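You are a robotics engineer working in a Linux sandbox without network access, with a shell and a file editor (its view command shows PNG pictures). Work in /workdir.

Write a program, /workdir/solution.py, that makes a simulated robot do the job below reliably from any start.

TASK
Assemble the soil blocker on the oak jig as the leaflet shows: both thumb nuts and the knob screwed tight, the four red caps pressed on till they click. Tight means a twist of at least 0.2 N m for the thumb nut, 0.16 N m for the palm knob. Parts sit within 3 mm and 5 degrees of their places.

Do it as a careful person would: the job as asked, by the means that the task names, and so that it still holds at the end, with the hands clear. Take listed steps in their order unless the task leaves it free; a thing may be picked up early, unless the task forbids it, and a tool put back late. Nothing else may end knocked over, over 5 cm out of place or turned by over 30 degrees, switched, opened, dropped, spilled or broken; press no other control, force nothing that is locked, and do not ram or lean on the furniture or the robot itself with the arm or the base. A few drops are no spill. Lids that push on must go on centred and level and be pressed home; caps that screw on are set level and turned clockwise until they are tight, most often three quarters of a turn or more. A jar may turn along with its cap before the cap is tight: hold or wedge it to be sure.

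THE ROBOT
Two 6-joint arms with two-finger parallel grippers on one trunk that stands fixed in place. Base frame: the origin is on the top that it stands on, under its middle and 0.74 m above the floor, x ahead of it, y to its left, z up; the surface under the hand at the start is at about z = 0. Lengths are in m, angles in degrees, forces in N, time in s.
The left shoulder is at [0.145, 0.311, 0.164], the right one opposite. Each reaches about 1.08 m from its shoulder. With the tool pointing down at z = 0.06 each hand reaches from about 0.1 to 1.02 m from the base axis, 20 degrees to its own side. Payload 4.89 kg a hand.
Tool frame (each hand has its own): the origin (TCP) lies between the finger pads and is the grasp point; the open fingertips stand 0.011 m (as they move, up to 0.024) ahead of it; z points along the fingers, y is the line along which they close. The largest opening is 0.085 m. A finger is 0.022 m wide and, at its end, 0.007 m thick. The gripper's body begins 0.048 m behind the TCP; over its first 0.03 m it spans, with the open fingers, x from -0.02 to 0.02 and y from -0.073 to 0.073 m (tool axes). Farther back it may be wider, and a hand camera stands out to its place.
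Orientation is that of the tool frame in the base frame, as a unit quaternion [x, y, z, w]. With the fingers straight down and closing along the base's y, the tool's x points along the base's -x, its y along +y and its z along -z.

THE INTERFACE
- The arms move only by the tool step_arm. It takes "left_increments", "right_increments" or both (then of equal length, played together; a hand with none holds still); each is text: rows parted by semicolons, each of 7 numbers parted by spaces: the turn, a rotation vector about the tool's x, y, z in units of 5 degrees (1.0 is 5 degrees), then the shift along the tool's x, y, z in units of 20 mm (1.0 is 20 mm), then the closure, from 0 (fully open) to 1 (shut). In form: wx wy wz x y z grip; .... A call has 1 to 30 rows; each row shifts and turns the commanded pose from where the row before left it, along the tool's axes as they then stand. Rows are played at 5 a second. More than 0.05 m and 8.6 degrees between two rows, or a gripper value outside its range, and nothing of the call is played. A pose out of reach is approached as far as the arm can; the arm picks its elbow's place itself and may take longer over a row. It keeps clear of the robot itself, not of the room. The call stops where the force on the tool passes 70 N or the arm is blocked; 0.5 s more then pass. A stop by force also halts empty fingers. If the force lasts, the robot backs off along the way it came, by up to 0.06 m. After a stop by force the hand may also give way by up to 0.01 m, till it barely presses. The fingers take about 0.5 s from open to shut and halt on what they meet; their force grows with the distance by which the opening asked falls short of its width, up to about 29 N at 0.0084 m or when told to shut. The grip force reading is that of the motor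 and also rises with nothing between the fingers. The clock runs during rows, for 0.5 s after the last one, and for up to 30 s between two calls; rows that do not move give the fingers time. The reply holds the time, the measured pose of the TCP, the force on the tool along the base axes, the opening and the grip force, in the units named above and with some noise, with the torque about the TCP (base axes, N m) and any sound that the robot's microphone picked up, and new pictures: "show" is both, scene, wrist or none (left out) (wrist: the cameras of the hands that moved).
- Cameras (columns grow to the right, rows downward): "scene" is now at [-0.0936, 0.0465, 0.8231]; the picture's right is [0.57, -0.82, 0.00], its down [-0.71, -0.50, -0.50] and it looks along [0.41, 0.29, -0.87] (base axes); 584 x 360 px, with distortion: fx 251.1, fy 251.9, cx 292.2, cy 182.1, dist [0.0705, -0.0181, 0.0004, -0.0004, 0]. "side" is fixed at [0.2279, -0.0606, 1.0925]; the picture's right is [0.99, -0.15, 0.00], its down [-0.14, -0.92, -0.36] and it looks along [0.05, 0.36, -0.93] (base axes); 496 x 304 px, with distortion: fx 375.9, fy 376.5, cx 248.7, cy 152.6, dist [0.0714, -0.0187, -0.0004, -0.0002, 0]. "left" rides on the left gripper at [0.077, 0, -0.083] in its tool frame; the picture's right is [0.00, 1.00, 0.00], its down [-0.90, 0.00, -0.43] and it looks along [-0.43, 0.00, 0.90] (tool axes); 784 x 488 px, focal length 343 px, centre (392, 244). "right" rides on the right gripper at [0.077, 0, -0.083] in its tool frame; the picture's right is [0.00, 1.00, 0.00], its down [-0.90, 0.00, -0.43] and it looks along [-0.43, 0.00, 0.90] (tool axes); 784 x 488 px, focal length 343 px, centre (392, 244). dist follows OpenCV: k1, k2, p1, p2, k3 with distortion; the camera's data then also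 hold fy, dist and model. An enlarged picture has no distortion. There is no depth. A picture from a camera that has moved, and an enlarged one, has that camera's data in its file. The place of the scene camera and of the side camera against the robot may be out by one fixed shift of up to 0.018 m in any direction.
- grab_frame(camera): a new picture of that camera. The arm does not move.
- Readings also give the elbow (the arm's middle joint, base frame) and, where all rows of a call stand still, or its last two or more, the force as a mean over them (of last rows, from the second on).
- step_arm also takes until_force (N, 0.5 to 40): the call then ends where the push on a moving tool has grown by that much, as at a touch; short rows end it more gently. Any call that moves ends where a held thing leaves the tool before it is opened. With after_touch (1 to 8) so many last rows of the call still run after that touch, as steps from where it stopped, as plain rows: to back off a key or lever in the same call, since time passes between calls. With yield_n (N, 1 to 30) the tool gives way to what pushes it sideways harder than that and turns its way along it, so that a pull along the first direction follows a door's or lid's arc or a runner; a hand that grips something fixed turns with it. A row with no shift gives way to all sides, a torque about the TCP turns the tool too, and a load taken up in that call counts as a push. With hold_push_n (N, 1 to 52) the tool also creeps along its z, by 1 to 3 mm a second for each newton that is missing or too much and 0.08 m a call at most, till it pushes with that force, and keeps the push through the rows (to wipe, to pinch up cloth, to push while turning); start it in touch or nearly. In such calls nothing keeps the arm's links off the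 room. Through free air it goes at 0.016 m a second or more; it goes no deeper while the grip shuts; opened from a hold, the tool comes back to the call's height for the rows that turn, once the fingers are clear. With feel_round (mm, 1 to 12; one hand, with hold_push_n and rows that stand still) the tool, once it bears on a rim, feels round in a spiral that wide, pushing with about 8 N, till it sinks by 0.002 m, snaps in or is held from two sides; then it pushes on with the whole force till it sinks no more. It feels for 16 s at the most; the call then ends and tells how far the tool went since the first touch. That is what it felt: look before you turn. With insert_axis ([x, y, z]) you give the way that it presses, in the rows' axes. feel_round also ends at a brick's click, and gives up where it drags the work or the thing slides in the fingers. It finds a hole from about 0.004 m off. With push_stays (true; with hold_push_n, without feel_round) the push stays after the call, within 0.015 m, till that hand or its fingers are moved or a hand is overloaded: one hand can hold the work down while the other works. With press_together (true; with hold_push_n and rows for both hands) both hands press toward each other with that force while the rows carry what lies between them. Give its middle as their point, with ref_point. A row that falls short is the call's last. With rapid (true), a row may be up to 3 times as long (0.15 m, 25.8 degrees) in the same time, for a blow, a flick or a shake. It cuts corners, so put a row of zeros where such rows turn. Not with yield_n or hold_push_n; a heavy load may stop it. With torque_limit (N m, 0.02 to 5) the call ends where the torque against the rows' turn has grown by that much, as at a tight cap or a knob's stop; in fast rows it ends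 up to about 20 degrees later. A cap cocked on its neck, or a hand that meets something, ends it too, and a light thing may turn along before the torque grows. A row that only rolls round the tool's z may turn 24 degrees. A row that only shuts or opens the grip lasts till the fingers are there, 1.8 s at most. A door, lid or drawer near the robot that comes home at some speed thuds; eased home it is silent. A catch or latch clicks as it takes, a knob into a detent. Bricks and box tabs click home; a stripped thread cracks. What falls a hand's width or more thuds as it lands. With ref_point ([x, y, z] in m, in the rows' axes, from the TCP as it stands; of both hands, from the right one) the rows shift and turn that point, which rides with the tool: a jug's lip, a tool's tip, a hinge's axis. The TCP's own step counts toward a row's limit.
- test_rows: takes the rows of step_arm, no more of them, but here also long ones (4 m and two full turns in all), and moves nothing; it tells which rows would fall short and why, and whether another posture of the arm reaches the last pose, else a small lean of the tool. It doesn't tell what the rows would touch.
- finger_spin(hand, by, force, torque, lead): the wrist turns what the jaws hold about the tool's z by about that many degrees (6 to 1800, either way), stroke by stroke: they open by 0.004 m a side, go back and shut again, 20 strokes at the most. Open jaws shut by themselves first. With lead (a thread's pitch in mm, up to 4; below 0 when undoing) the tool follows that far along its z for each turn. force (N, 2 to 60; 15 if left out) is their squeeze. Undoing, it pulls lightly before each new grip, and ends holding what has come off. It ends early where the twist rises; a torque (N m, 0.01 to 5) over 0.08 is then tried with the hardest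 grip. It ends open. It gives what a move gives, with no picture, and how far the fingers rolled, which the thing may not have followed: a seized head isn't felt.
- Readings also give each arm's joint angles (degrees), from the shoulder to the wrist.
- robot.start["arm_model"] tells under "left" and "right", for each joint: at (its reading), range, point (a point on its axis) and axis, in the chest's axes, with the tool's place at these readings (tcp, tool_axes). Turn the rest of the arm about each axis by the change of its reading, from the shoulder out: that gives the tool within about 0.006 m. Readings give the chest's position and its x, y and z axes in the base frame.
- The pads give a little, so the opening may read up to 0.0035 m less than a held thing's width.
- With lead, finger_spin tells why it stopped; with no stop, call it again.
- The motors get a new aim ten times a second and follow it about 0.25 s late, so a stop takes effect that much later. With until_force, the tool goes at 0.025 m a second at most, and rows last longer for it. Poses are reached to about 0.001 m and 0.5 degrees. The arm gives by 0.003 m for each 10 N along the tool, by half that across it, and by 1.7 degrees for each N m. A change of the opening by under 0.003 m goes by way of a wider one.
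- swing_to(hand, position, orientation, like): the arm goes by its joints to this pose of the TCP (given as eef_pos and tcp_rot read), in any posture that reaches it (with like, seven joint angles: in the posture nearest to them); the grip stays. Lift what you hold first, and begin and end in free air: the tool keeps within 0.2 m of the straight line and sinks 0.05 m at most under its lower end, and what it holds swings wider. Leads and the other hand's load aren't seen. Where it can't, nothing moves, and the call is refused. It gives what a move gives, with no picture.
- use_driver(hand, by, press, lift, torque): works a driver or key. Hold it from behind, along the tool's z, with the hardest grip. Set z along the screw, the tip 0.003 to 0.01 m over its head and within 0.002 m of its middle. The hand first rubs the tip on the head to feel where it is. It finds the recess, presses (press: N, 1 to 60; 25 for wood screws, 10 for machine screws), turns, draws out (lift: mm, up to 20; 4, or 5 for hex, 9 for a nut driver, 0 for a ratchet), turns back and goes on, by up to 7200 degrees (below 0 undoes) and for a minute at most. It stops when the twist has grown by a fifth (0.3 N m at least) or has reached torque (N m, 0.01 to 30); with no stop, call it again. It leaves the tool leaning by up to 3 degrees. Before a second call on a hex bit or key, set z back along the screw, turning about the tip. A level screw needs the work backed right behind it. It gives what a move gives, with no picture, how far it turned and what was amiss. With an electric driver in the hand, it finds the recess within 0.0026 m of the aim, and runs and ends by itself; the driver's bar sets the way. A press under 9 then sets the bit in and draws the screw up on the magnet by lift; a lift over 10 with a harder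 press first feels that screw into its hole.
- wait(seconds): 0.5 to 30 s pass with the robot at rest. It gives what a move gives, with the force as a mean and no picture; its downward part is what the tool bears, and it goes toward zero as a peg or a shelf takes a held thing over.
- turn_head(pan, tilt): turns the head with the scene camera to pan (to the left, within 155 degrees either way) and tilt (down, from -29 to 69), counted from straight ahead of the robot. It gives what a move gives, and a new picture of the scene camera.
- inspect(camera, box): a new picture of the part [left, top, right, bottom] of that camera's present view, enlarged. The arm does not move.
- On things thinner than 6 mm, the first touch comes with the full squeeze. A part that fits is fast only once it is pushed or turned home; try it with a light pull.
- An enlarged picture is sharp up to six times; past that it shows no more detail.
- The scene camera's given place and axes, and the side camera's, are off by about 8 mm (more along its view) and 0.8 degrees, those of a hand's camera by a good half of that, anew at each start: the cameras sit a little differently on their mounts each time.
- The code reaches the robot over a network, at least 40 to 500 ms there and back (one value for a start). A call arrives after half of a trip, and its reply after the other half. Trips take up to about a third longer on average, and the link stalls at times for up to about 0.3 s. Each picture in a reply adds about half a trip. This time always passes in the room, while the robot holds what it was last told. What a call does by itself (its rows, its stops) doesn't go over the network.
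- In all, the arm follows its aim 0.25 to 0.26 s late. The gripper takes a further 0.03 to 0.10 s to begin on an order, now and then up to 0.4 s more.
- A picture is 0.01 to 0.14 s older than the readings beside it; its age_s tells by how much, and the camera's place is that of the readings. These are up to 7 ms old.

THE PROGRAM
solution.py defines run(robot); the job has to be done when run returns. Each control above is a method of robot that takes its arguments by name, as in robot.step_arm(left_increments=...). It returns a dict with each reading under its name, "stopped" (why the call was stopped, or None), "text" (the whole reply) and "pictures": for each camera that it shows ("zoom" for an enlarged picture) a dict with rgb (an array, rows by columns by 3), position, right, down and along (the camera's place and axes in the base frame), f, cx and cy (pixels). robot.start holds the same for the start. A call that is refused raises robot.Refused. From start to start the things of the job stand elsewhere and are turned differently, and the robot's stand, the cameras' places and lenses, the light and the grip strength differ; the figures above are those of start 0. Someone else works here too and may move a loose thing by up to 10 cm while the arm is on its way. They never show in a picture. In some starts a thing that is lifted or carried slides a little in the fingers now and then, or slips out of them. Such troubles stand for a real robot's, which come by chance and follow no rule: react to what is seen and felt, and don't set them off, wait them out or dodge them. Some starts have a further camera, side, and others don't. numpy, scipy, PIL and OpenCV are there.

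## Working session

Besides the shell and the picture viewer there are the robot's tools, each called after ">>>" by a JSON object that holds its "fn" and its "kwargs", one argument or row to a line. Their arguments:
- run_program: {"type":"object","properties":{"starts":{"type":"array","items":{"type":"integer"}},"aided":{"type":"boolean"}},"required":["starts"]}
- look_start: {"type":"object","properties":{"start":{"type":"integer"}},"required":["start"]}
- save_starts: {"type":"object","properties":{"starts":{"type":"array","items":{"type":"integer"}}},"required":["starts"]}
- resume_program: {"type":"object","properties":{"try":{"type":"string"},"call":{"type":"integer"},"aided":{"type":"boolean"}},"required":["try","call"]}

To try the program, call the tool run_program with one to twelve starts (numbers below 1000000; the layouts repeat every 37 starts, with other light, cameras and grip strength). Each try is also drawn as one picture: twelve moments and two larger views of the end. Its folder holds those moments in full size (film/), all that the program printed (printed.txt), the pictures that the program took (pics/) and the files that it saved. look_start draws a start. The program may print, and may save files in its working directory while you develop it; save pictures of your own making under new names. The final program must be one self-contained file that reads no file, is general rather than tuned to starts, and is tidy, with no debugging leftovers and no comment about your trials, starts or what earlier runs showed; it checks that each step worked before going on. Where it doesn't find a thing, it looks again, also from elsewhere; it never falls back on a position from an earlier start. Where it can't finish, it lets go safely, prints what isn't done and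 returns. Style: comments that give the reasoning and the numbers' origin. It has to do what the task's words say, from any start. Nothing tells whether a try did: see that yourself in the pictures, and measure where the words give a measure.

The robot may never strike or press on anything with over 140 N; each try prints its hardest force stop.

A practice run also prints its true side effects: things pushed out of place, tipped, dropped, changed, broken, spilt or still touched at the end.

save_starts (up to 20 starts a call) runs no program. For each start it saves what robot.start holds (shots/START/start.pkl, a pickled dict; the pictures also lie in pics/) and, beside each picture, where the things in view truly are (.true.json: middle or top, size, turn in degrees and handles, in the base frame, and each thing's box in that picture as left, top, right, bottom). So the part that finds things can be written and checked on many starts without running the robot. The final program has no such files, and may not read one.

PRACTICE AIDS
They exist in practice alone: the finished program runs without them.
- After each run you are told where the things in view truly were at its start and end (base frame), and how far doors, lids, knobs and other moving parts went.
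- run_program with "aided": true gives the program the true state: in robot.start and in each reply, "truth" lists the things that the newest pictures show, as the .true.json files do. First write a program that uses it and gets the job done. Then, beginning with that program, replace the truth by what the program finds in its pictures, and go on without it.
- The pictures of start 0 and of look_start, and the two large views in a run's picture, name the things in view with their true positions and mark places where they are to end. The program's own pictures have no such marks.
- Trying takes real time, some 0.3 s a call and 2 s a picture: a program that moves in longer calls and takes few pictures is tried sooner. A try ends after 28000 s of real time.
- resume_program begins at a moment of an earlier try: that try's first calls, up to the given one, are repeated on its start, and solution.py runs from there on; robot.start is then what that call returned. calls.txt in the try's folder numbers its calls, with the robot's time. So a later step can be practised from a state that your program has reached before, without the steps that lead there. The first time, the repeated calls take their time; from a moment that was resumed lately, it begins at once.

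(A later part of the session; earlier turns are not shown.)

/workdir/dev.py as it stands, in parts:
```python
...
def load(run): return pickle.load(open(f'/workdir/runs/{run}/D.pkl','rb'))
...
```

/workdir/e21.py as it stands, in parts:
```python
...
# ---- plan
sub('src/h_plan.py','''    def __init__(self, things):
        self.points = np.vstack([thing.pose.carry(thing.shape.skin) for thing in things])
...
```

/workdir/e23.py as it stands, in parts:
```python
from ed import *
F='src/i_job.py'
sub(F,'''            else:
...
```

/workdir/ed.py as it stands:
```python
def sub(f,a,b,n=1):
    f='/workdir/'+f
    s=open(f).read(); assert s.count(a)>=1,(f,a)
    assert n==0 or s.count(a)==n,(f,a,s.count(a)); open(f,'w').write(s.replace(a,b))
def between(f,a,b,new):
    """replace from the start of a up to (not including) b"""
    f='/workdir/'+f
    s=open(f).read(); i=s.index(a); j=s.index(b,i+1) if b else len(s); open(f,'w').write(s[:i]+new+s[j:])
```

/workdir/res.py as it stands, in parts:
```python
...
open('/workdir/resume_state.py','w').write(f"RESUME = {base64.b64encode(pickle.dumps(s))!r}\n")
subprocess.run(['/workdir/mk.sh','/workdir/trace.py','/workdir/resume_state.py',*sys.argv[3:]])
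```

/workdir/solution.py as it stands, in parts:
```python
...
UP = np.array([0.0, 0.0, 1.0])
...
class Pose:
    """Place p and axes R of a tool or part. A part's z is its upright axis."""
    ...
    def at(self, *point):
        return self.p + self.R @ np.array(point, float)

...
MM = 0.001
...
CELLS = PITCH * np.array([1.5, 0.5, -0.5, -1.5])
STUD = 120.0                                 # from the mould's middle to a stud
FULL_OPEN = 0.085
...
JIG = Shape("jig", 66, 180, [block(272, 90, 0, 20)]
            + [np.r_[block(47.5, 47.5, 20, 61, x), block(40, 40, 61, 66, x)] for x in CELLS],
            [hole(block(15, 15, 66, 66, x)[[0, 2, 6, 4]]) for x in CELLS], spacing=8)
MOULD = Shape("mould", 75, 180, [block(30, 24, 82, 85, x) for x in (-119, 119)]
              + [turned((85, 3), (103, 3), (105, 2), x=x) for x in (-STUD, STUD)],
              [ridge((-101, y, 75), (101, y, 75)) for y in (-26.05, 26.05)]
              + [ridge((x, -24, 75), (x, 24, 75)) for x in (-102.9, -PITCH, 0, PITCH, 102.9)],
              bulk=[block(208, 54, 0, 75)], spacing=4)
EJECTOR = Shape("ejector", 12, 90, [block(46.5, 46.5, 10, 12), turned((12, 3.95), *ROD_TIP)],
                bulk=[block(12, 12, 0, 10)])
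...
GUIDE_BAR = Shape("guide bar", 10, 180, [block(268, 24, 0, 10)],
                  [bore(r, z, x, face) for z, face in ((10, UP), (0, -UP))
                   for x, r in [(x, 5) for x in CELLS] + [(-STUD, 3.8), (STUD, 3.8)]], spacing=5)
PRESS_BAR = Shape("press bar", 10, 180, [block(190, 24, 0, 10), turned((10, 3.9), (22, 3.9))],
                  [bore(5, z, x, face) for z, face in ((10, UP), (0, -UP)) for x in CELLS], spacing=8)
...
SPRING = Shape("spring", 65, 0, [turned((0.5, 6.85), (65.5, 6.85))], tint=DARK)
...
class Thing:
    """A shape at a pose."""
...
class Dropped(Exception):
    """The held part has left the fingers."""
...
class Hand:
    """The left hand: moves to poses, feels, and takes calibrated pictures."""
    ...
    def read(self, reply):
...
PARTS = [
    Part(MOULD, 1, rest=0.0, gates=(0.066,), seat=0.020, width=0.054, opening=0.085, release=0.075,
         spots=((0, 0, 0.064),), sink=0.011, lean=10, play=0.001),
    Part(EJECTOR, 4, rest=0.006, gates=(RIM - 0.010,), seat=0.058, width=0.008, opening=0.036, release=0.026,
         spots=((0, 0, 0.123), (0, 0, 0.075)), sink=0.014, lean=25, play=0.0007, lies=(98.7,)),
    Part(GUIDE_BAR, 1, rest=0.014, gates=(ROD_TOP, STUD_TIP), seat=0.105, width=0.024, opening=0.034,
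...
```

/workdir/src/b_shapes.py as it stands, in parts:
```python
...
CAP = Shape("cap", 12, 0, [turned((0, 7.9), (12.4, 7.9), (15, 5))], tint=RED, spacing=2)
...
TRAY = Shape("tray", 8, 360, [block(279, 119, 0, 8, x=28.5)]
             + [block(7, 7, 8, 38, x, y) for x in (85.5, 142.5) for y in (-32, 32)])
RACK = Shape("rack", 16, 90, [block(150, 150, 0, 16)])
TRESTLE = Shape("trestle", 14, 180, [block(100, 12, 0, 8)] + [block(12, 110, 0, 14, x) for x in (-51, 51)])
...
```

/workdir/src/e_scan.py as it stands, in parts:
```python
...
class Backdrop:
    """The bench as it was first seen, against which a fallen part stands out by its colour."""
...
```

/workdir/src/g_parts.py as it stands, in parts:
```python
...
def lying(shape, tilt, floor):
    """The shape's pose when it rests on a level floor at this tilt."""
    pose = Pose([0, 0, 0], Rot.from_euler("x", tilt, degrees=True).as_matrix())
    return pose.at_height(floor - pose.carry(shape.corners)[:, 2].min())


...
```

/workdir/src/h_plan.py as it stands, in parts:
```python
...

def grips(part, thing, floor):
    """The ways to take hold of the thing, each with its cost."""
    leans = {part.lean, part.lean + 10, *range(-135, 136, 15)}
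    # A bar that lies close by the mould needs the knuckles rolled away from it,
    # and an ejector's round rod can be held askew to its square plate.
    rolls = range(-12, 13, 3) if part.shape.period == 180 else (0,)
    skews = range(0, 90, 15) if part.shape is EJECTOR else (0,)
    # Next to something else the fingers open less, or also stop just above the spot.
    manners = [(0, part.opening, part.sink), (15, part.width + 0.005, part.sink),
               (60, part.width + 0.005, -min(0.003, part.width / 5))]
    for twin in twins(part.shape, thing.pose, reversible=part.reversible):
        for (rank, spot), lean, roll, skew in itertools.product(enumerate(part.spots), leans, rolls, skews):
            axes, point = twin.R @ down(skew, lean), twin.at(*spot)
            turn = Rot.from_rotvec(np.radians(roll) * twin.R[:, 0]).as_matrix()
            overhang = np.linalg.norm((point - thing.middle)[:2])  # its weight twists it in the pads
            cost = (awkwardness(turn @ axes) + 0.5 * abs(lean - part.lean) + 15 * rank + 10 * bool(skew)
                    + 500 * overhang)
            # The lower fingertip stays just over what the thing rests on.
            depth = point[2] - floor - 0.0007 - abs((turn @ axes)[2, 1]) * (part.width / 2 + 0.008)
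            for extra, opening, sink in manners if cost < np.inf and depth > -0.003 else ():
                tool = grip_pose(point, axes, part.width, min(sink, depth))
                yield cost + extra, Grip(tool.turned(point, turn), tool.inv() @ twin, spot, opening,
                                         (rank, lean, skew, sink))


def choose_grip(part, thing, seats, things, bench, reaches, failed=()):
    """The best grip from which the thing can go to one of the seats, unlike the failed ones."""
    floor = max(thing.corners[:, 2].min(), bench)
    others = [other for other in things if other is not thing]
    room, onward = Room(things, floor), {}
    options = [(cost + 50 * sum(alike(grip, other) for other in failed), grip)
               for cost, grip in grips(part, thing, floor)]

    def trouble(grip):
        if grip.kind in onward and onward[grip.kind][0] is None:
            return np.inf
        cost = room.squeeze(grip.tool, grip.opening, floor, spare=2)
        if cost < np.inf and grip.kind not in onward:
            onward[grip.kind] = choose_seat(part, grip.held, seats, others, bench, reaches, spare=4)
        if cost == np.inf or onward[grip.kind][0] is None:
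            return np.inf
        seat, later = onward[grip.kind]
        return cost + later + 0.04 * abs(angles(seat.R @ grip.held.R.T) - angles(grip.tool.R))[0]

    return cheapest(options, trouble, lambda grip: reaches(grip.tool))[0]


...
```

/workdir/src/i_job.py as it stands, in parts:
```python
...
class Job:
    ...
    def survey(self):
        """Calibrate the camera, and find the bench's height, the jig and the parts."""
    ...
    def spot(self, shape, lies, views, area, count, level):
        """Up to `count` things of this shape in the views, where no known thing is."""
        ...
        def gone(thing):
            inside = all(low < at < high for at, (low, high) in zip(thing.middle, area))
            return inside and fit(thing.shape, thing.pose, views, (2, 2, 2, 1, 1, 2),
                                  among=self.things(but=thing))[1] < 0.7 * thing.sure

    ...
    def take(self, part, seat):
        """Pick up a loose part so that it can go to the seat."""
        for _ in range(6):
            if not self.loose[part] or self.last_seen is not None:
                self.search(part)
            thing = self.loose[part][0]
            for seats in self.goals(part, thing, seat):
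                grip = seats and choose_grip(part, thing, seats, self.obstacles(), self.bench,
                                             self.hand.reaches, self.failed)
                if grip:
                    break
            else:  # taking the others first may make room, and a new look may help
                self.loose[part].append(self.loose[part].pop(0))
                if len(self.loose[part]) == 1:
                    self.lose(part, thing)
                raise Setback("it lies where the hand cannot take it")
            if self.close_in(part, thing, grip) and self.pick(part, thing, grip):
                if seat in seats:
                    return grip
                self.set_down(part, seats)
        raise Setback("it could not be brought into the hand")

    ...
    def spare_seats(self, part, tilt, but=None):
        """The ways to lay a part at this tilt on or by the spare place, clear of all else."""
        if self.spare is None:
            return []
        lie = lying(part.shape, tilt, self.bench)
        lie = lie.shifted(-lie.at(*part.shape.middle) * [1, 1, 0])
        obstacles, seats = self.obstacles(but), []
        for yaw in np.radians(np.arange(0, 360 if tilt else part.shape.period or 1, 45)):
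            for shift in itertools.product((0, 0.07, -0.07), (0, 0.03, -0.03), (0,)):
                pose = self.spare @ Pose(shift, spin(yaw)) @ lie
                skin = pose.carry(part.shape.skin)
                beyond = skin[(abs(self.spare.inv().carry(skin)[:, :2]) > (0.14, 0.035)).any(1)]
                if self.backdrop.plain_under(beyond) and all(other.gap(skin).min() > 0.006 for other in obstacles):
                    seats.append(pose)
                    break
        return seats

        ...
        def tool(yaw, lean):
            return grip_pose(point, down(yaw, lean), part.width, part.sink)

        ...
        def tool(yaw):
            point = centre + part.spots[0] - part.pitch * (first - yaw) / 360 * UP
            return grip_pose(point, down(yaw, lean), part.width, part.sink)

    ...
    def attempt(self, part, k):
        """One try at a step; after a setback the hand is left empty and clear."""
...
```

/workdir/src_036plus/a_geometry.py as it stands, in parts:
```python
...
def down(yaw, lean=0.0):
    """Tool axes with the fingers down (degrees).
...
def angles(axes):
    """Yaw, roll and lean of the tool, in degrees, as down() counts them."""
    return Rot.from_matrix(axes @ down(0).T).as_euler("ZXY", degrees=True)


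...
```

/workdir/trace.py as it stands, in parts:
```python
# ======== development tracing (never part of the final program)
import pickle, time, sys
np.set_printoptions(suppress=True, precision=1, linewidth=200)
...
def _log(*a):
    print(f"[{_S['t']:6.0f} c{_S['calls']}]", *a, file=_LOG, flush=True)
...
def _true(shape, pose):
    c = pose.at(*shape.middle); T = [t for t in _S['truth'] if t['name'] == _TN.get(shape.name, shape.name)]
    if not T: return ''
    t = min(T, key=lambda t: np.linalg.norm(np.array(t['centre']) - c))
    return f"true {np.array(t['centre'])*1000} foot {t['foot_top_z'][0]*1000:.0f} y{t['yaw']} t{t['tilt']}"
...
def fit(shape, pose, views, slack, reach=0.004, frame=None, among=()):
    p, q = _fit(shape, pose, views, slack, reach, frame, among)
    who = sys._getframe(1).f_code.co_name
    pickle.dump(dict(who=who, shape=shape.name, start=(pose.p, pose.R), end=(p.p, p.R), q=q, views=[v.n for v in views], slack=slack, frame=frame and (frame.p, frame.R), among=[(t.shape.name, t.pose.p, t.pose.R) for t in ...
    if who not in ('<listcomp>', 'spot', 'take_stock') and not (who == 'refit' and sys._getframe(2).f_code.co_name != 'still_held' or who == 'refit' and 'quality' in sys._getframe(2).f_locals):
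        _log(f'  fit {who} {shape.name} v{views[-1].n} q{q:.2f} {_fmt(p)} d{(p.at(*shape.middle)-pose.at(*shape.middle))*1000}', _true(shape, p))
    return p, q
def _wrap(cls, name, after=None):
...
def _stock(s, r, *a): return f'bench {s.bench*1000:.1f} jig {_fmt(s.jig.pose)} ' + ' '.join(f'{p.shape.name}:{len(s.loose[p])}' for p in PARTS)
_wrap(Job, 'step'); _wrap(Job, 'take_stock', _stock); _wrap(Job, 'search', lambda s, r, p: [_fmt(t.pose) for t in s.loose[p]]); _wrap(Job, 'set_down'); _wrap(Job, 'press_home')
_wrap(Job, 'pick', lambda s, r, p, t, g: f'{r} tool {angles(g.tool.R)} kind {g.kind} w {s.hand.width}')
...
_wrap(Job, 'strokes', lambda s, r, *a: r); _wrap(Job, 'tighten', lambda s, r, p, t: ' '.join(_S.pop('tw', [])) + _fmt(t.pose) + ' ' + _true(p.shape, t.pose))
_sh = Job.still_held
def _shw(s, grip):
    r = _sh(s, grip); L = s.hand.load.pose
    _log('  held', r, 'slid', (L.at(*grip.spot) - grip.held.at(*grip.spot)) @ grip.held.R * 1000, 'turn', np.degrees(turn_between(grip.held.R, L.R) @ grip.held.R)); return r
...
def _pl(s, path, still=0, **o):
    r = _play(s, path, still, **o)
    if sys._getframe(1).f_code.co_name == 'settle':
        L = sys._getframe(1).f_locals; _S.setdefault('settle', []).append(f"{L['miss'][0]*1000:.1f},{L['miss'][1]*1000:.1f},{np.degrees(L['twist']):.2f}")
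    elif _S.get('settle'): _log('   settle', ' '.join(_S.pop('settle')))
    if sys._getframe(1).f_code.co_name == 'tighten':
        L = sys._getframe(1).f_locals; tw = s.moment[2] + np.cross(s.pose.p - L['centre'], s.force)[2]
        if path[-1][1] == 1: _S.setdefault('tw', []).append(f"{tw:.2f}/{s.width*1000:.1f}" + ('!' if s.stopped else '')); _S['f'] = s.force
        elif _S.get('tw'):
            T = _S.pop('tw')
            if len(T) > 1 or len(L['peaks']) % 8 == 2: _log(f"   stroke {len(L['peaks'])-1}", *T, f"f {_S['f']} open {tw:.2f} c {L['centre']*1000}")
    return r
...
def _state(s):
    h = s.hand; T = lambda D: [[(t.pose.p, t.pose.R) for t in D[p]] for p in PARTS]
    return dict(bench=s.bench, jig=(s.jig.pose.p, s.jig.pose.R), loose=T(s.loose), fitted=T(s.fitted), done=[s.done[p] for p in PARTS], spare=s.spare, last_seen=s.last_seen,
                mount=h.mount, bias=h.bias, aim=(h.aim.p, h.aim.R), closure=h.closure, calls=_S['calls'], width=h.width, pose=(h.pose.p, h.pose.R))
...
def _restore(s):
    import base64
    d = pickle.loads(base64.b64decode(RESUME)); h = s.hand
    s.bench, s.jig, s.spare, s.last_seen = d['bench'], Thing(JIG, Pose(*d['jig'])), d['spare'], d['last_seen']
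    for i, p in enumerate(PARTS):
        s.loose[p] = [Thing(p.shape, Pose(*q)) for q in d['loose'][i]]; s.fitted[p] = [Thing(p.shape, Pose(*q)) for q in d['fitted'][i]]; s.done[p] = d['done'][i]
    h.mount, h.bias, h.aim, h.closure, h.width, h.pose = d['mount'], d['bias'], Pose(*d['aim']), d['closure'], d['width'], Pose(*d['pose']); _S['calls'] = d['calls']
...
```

```bash
cd /workdir; cat > e24.py <<'EOF'
from ed import *
sub('src/a_geometry.py','''    return Rot.from_matrix(axes @ down(0).T).as_euler("ZXY", degrees=True)
''','''    return np.degrees([np.arctan2(-axes[0, 1], axes[1, 1]), np.arcsin(np.clip(axes[2, 1], -1, 1)),
                       np.arctan2(axes[2, 0], -axes[2, 2])])
''')
sub('src/i_job.py','''        lie = lying(part.shape, tilt, self.bench)
        lie = lie.shifted''','''        # The pads are wider than a cap: when it is laid on its side, their corners touch first.
        lie = lying(part.shape, tilt, self.bench + 0.009 * (part.shape is CAP and tilt > 0))
        lie = lie.shifted''')
EOF
python e24.py; python - <<'EOF'
from dev import *
for R in Rot.random(5).as_matrix(): print(angles(R)-Rot.from_matrix(R @ down(0).T).as_euler("ZXY", degrees=True))
EOF
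(timeout 550 python t37.py 036_start3 mould,cap 0 > v/a.txt 2>&1 &) ; sed -i 's/^            tilt=rng.choice(.*/            tilt=float(sys.argv[4]) if len(sys.argv)>4 else rng.choice([part.lies[0]]*2+list(part.lies[1:])+([0] if part.shape is not EJECTOR else []))/' t37.py; (timeout 500 python t37.py 036_start3 ejector 25 98.7 > v/a.txt 2>&1 &); timeout 550 python t37.py 036_start2 cap 3 180; sleep 20; cat v/a.txt
```

```text
[-0. -0.  0.]
[-0. -0.  0.]
[ 0. -0.  0.]
[0. 0. 0.]
[ 0. -0. -0.]
cap 1 tilt 180.0 at [282. 212.  16.] dir -148 gap 0 tray: L2 [  4.  -0. -45.] (0, 135, 0, 0.0045) open 0.030 n8 72s
cap 2 tilt 180.0 at [202. 282.   8.] dir 92 gap 21 tray: L2 [  4.   0. -45.] (0, 135, 0, 0.0045) open 0.030 n8 75s
cap 3 tilt 180.0 at [216. 311.   8.] dir 22 gap 16 jig: L2 [ 60.  -0. -45.] (0, 135, 0, 0.0045) open 0.030 n8 65s
ejector 1 tilt 98.7 at [462. 441.  15.] dir 119 gap 3 press bar: L0 [-61.   0. -24.] (1, 75, 0, -0.0016) open 0.013 n1 5s
ejector 2 tilt 98.7 at [363. 328.  15.] dir -161 gap 5 rack: L2 [19.  0. 21.] (0, 120, 0, 0.014) open 0.013 n8 32s
ejector 0 tilt 98.7 at [477. 436.  15.] dir 111 gap 13 press bar: L0 [-69.   0. -39.] (1, 60, 0, 0.014) open 0.013 n1 1s
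ejector 1 tilt 98.7 at [601. 326.  15.] dir 128 gap 1 rack: L0 [-52.   0. -24.] (0, 75, 0, 0.014) open 0.013 n1 2s
ejector 2 tilt 98.7 at [351. 311.  15.] dir -174 gap 12 rack: L0 [ 6.  0. -9.] (1, 90, 0, 0.014) open 0.036 n1 1s
ejector 1 tilt 98.7 at [509. 302.  31.] dir 8 gap 0 rack: L0 [-175.  -15.   -9.] (0, 90, 15, 0.014) open 0.013 n1 2s
ejector 3 tilt 98.7 at [515. 306.  31.] dir 20 gap 0 rack: L0 [-160.    0.  -24.] (1, 75, 0, 0.014) open 0.036 n1 1s
ejector 1 tilt 98.7 at [449. 363.  15.] dir -146 gap 2 rack: L0 [ 34.   0. -39.] (0, 60, 0, 0.014) open 0.013 n1 1s
ejector 1 tilt 98.7 at [422. 360.  15.] dir -134 gap 1 press bar: L0 [ 46.   0. -39.] (1, 60, 0, -0.0016) open 0.013 n1 4s
ejector 2 tilt 98.7 at [364. 310.  15.] dir 141 gap 1 jig: L0 [-39.   0.  -9.] (0, 90, 0, 0.014) open 0.036 n1 1s
ejector 3 tilt 98.7 at [327. 334.  15.] dir 63 gap 4 tray: L0 [63. -0. 54.] (1, -45, 0, -0.0016) open 0.013 n1 5s
ejector 1 tilt 98.7 at [509. 429.  15.] dir -92 gap 15 rack: L0 [ 88.   0. -39.] (1, 60, 0, 0.014) open 0.036 n1 1s
ejector 3 tilt 98.7 at [501. 270.  31.] dir 26 gap 0 rack: L0 [-154.    0.  -39.] (1, 60, 0, 0.014) open 0.036 n1 1s
ejector 1 tilt 98.7 at [276. 612.  15.] dir -1 gap 1 jig: L0 [179.   0. -39.] (0, 60, 0, 0.014) open 0.036 n1 1s
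ejector 3 tilt 98.7 at [530. 277.  31.] dir 43 gap 0 rack: L0 [-137.    0.  -39.] (1, 60, 0, 0.014) open 0.036 n1 1s
ejector 1 tilt 98.7 at [504. 425.  15.] dir 45 gap 5 press bar: L0 [-135.    0.  -39.] (1, 60, 0, 0.014) open 0.036 n1 1s
ejector 1 tilt 98.7 at [489. 419.  15.] dir -164 gap 4 press bar: L0 [ 16.   0. -24.] (1, 75, 0, 0.014) open 0.036 n1 1s
ejector 0 tilt 98.7 at [484. 423.  15.] dir 128 gap 6 press bar: L0 [-52.   0. -39.] (1, 60, 0, 0.014) open 0.036 n1 0s
ejector 3 tilt 98.7 at [503. 298.  31.] dir -26 gap 0 rack: L0 [154.   0. -24.] (1, 75, 0, 0.014) open 0.036 n1 1s
ejector 0 tilt 98.7 at [346. 611.  15.] dir -111 gap 0 guide bar: NONE 18s
ejector 3 tilt 98.7 at [535. 266.  31.] dir 93 gap 0 rack: L0 [-87.   0. -39.] (1, 60, 0, 0.014) open 0.036 n1 0s
ejector 1 tilt 98.7 at [493. 414.  15.] dir 66 gap 1 rack: L0 [-114.    0.  -39.] (1, 60, 0, 0.014) open 0.036 n1 0s
ejector 3 tilt 98.7 at [163. 455.  15.] dir -59 gap 18 jig: L0 [116. -30. -40.] (1, 60, 30, -0.0016) open 0.013 n1 5s
ejector 2 tilt 98.7 at [425. 364.  15.] dir -166 gap 3 guide bar: L0 [ 14.   0. -24.] (1, 75, 0, -0.0016) open 0.013 n1 3s
ejector 2 tilt 98.7 at [397. 251.  15.] dir -79 gap 4 tray: L0 [103.  15. -39.] (1, 60, 75, -0.0016) open 0.013 n1 7s
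```

```bash
cd /workdir; cat > e25.py <<'EOF'
from ed import *
F='src/h_plan.py'
sub(F,'''def choose_grip(part, thing, seats, things, bench, reaches, failed=()):
    """The best grip from which the thing can go to one of the seats, unlike the failed ones."""''',
'''def choose_grip(part, thing, seats, things, bench, reaches, failed=(), firm=True):
    """The best grip from which the thing can go to one of the seats, unlike the failed ones."""''')
sub(F,'for cost, grip in grips(part, thing, floor)]','for cost, grip in grips(part, thing, floor, firm)]')
sub(F,'def grips(part, thing, floor):','def grips(part, thing, floor, firm):')
sub(F,'''    # Next to something else the fingers open less, or also stop just above the spot.
    manners = [(0, part.opening, part.sink), (15, part.width + 0.005, part.sink),
               (60, part.width + 0.005, -min(0.003, part.width / 5))]
''','''    # Next to something else the fingers open less. To move the part
    # to a better place, they may also stop just above the spot.
    manners = [(0, part.opening, part.sink), (15, part.width + 0.005, part.sink),
               (60, part.width + 0.005, -min(0.003, part.width / 5))][:2 if firm else 3]
''')
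sub('src/i_job.py','self.hand.reaches, self.failed)','self.hand.reaches, self.failed, firm=seat in seats)')
# ---- trace
F='trace.py'
sub(F,'''def _shw(s, grip):
    r = _sh(s, grip)''','''def _shw(s, part, grip):
    r = _sh(s, part, grip)''')
sub(F,"spare=s.spare,","spare=s.spare and (s.spare.p, s.spare.R), stands=[(t.shape.name, t.pose.p, t.pose.R) for t in s.stands], backdrop=(s.backdrop.height, s.backdrop.wood, np.packbits(s.backdrop.plain)),")
sub(F,"Thing(JIG, Pose(*d['jig'])), d['spare'], d['last_seen']","""Thing(JIG, Pose(*d['jig'])), d['spare'] and Pose(*d['spare']), d['last_seen']
    s.stands = [Thing({x.name: x for x in (TRAY, RACK, TRESTLE)}[n], Pose(p, R)) for n, p, R in d['stands']]
    b = s.backdrop = Backdrop.__new__(Backdrop); b.height, b.wood = d['backdrop'][:2]; b.plain = np.unpackbits(d['backdrop'][2])[:SPACE[0] * SPACE[1]].reshape(SPACE[:2])""")
sub(F,"if who not in ('<listcomp>', 'spot', 'take_stock')","if who not in ('<listcomp>', 'spot', 'take_stock', 'gone', 'trial')")
sub(F,"_wrap(Job, 'set_down');","""_wrap(Job, 'set_down'); _wrap(Job, 'examine', lambda s, r, p, t, l=None, e=(): f"{r} v{_S['n']-1} q{_S.get('q', 0):.2f} " + (f'lump {len(l)} {l.mean(0)*1000} ' if l is not None else '') + (f'mid {t.middle*1000} t{t.pose.tilt:.1f} ' + _true(p.shape, t.pose) if t.pose else ''));""")
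sub(F,"_sh = Job.still_held","""_rec = recognise
def recognise(*a):
    p, q = _rec(*a); _S['q'] = q
    pickle.dump(dict(who='recognise', shape=a[0].shape.name, start=(p.p, p.R), end=(p.p, p.R), q=q + 1, views=[v.n for v in a[2]]), _FF); _FF.flush()
    return p, q
_ci = Job.close_in
def _ciw(s, part, thing, grip):
    _log(f'  grip {angles(grip.tool.R)} {grip.kind} open {grip.opening:.3f} cpu {time.process_time():.0f} rss {resource.getrusage(0).ru_maxrss // 1024}'); return _ci(s, part, thing, grip)
Job.close_in = _ciw
_sh = Job.still_held""")
sub(F,"import pickle, time, sys","import pickle, time, sys, resource")
sub(F,"f\"{tw:.2f}/{s.width*1000:.1f}\"","f\"{tw:.2f}\"")
sub(F,"_S['f'] = s.force","_S['f'] = s.width")
EOF
python e25.py
cat > harness.py <<'EOF'


# ======== practice harness (never part of the final program): the program itself lets go of parts on the way
import os, re, random as _random
_start = int((re.findall(r'start(\d+)', os.getcwd()) or [0])[-1]); _rng = _random.Random(SEED * 1000 + _start)
_log('cwd', os.getcwd(), 'start', _start)
_H = {'armed': None, 'done': set()}
_hstep = Job.step
def _hs(s, part, k):
    key = (part.shape.name, k); _H['key'] = key
    if key not in _H['done']:
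        _H['done'].add(key); _H['armed'] = None
        if _rng.random() < DROPS(_start).get(part.shape.name, 0):
            _H['armed'] = _rng.choice(['lift', 'travel', 'travel', 'travel', 'travel', 'descent'])
    return _hstep(s, part, k)
Job.step = _hs
_hplay = Hand.play
def _hp(s, path, still=0, **o):
    f = sys._getframe(1); names = []
    while f and len(names) < 6: names.append(f.f_code.co_name); f = f.f_back
    phase = 'lift' if 'pick' in names and 'move' in names else 'travel' if 'travel' in names and 'insert' in names else 'descent' if 'thread_on' in names and 'feel' in names else None
    if not (s.load and phase and phase == _H['armed']): return _hplay(s, path, still, **o)
    _H['armed'] = None; path = list(path); n = _rng.randrange(len(path) if phase != 'descent' else min(len(path), 3))
    load, s.load = s.load, None; ajar = max(0, 1 - (s.width + 0.004) / FULL_OPEN)
    _hplay(s, path[:n] + [(p, ajar) for p, _ in (path[n:] + path[-1:] * 2)[:2]], **o)
    _hplay(s, [(s.aim, ajar)], still=2); _hplay(s, [(s.aim, 1.0)], still=1)
    _log('HARNESS DROP', _H['key'], phase, n, len(path), 'from', s.pose.at(*load.middle) * 1000)
    raise Dropped()
Hand.play = _hp
_htighten = Job.tighten
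def _ht(s, part, thing):
    if TIGHTEN: return _htighten(s, part, thing)
Job.tighten = _ht
_hassemble = Job.assemble
def _ha(s):
    s.survey(); gone = set()
    for part in PARTS:
        for k in range(s.done[part], part.count):
            s.failed = []
            try: ok = not (part.shape in (SPRING, CAP) and k in gone) and any(s.attempt(part, k) for _ in range(4))
            except Stuck as e: _log('STUCK', e); ok = False
            if not ok:
                _log('HARNESS GIVES UP', part.shape.name, k); print('gave up', part.shape.name, k)
                if part.shape in (MOULD, GUIDE_BAR, PRESS_BAR): return
                if part.shape is EJECTOR: gone.add(k)
                if s.last_seen is None and s.loose[part] and s.loose[part][0].pose.tilt > 10: s.loose[part].append(s.loose[part].pop(0))
                s.last_seen = None
                if len(s.fitted[part]) == k:
                    x = {4: CELLS, 2: [STUD, -STUD], 1: [0]}[part.count][k]
                    s.fitted[part].append(Thing(part.shape, s.jig.pose @ Pose([x * MM, 0, part.seat])))
            s.done[part] += 1
        if part.shape.name == LAST(_start): return
Job.assemble = _ha
EOF
cat > h1.py <<'EOF'


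SEED = 1; TIGHTEN = False
def DROPS(start): return {'mould': 0.5, 'ejector': 0.7, 'guide bar': 0.7, 'thumb nut': 0.7} if start % 2 == 0 else {'spring': 0.6, 'press bar': 0.6, 'cap': 0.6, 'knob': 0.9}
def LAST(start): return 'thumb nut' if start % 2 == 0 else 'knob'
EOF
./mk.sh trace.py h1.py harness.py; python -c "
import ast;ast.parse(open('solution.py').read())"; grep -n "cwd\|getcwd" -r runs/036_start0/printed.txt | head -2; python -m pyflakes solution.py 2>&1 | head
```

```text
python3.13: No module named pyflakes
```

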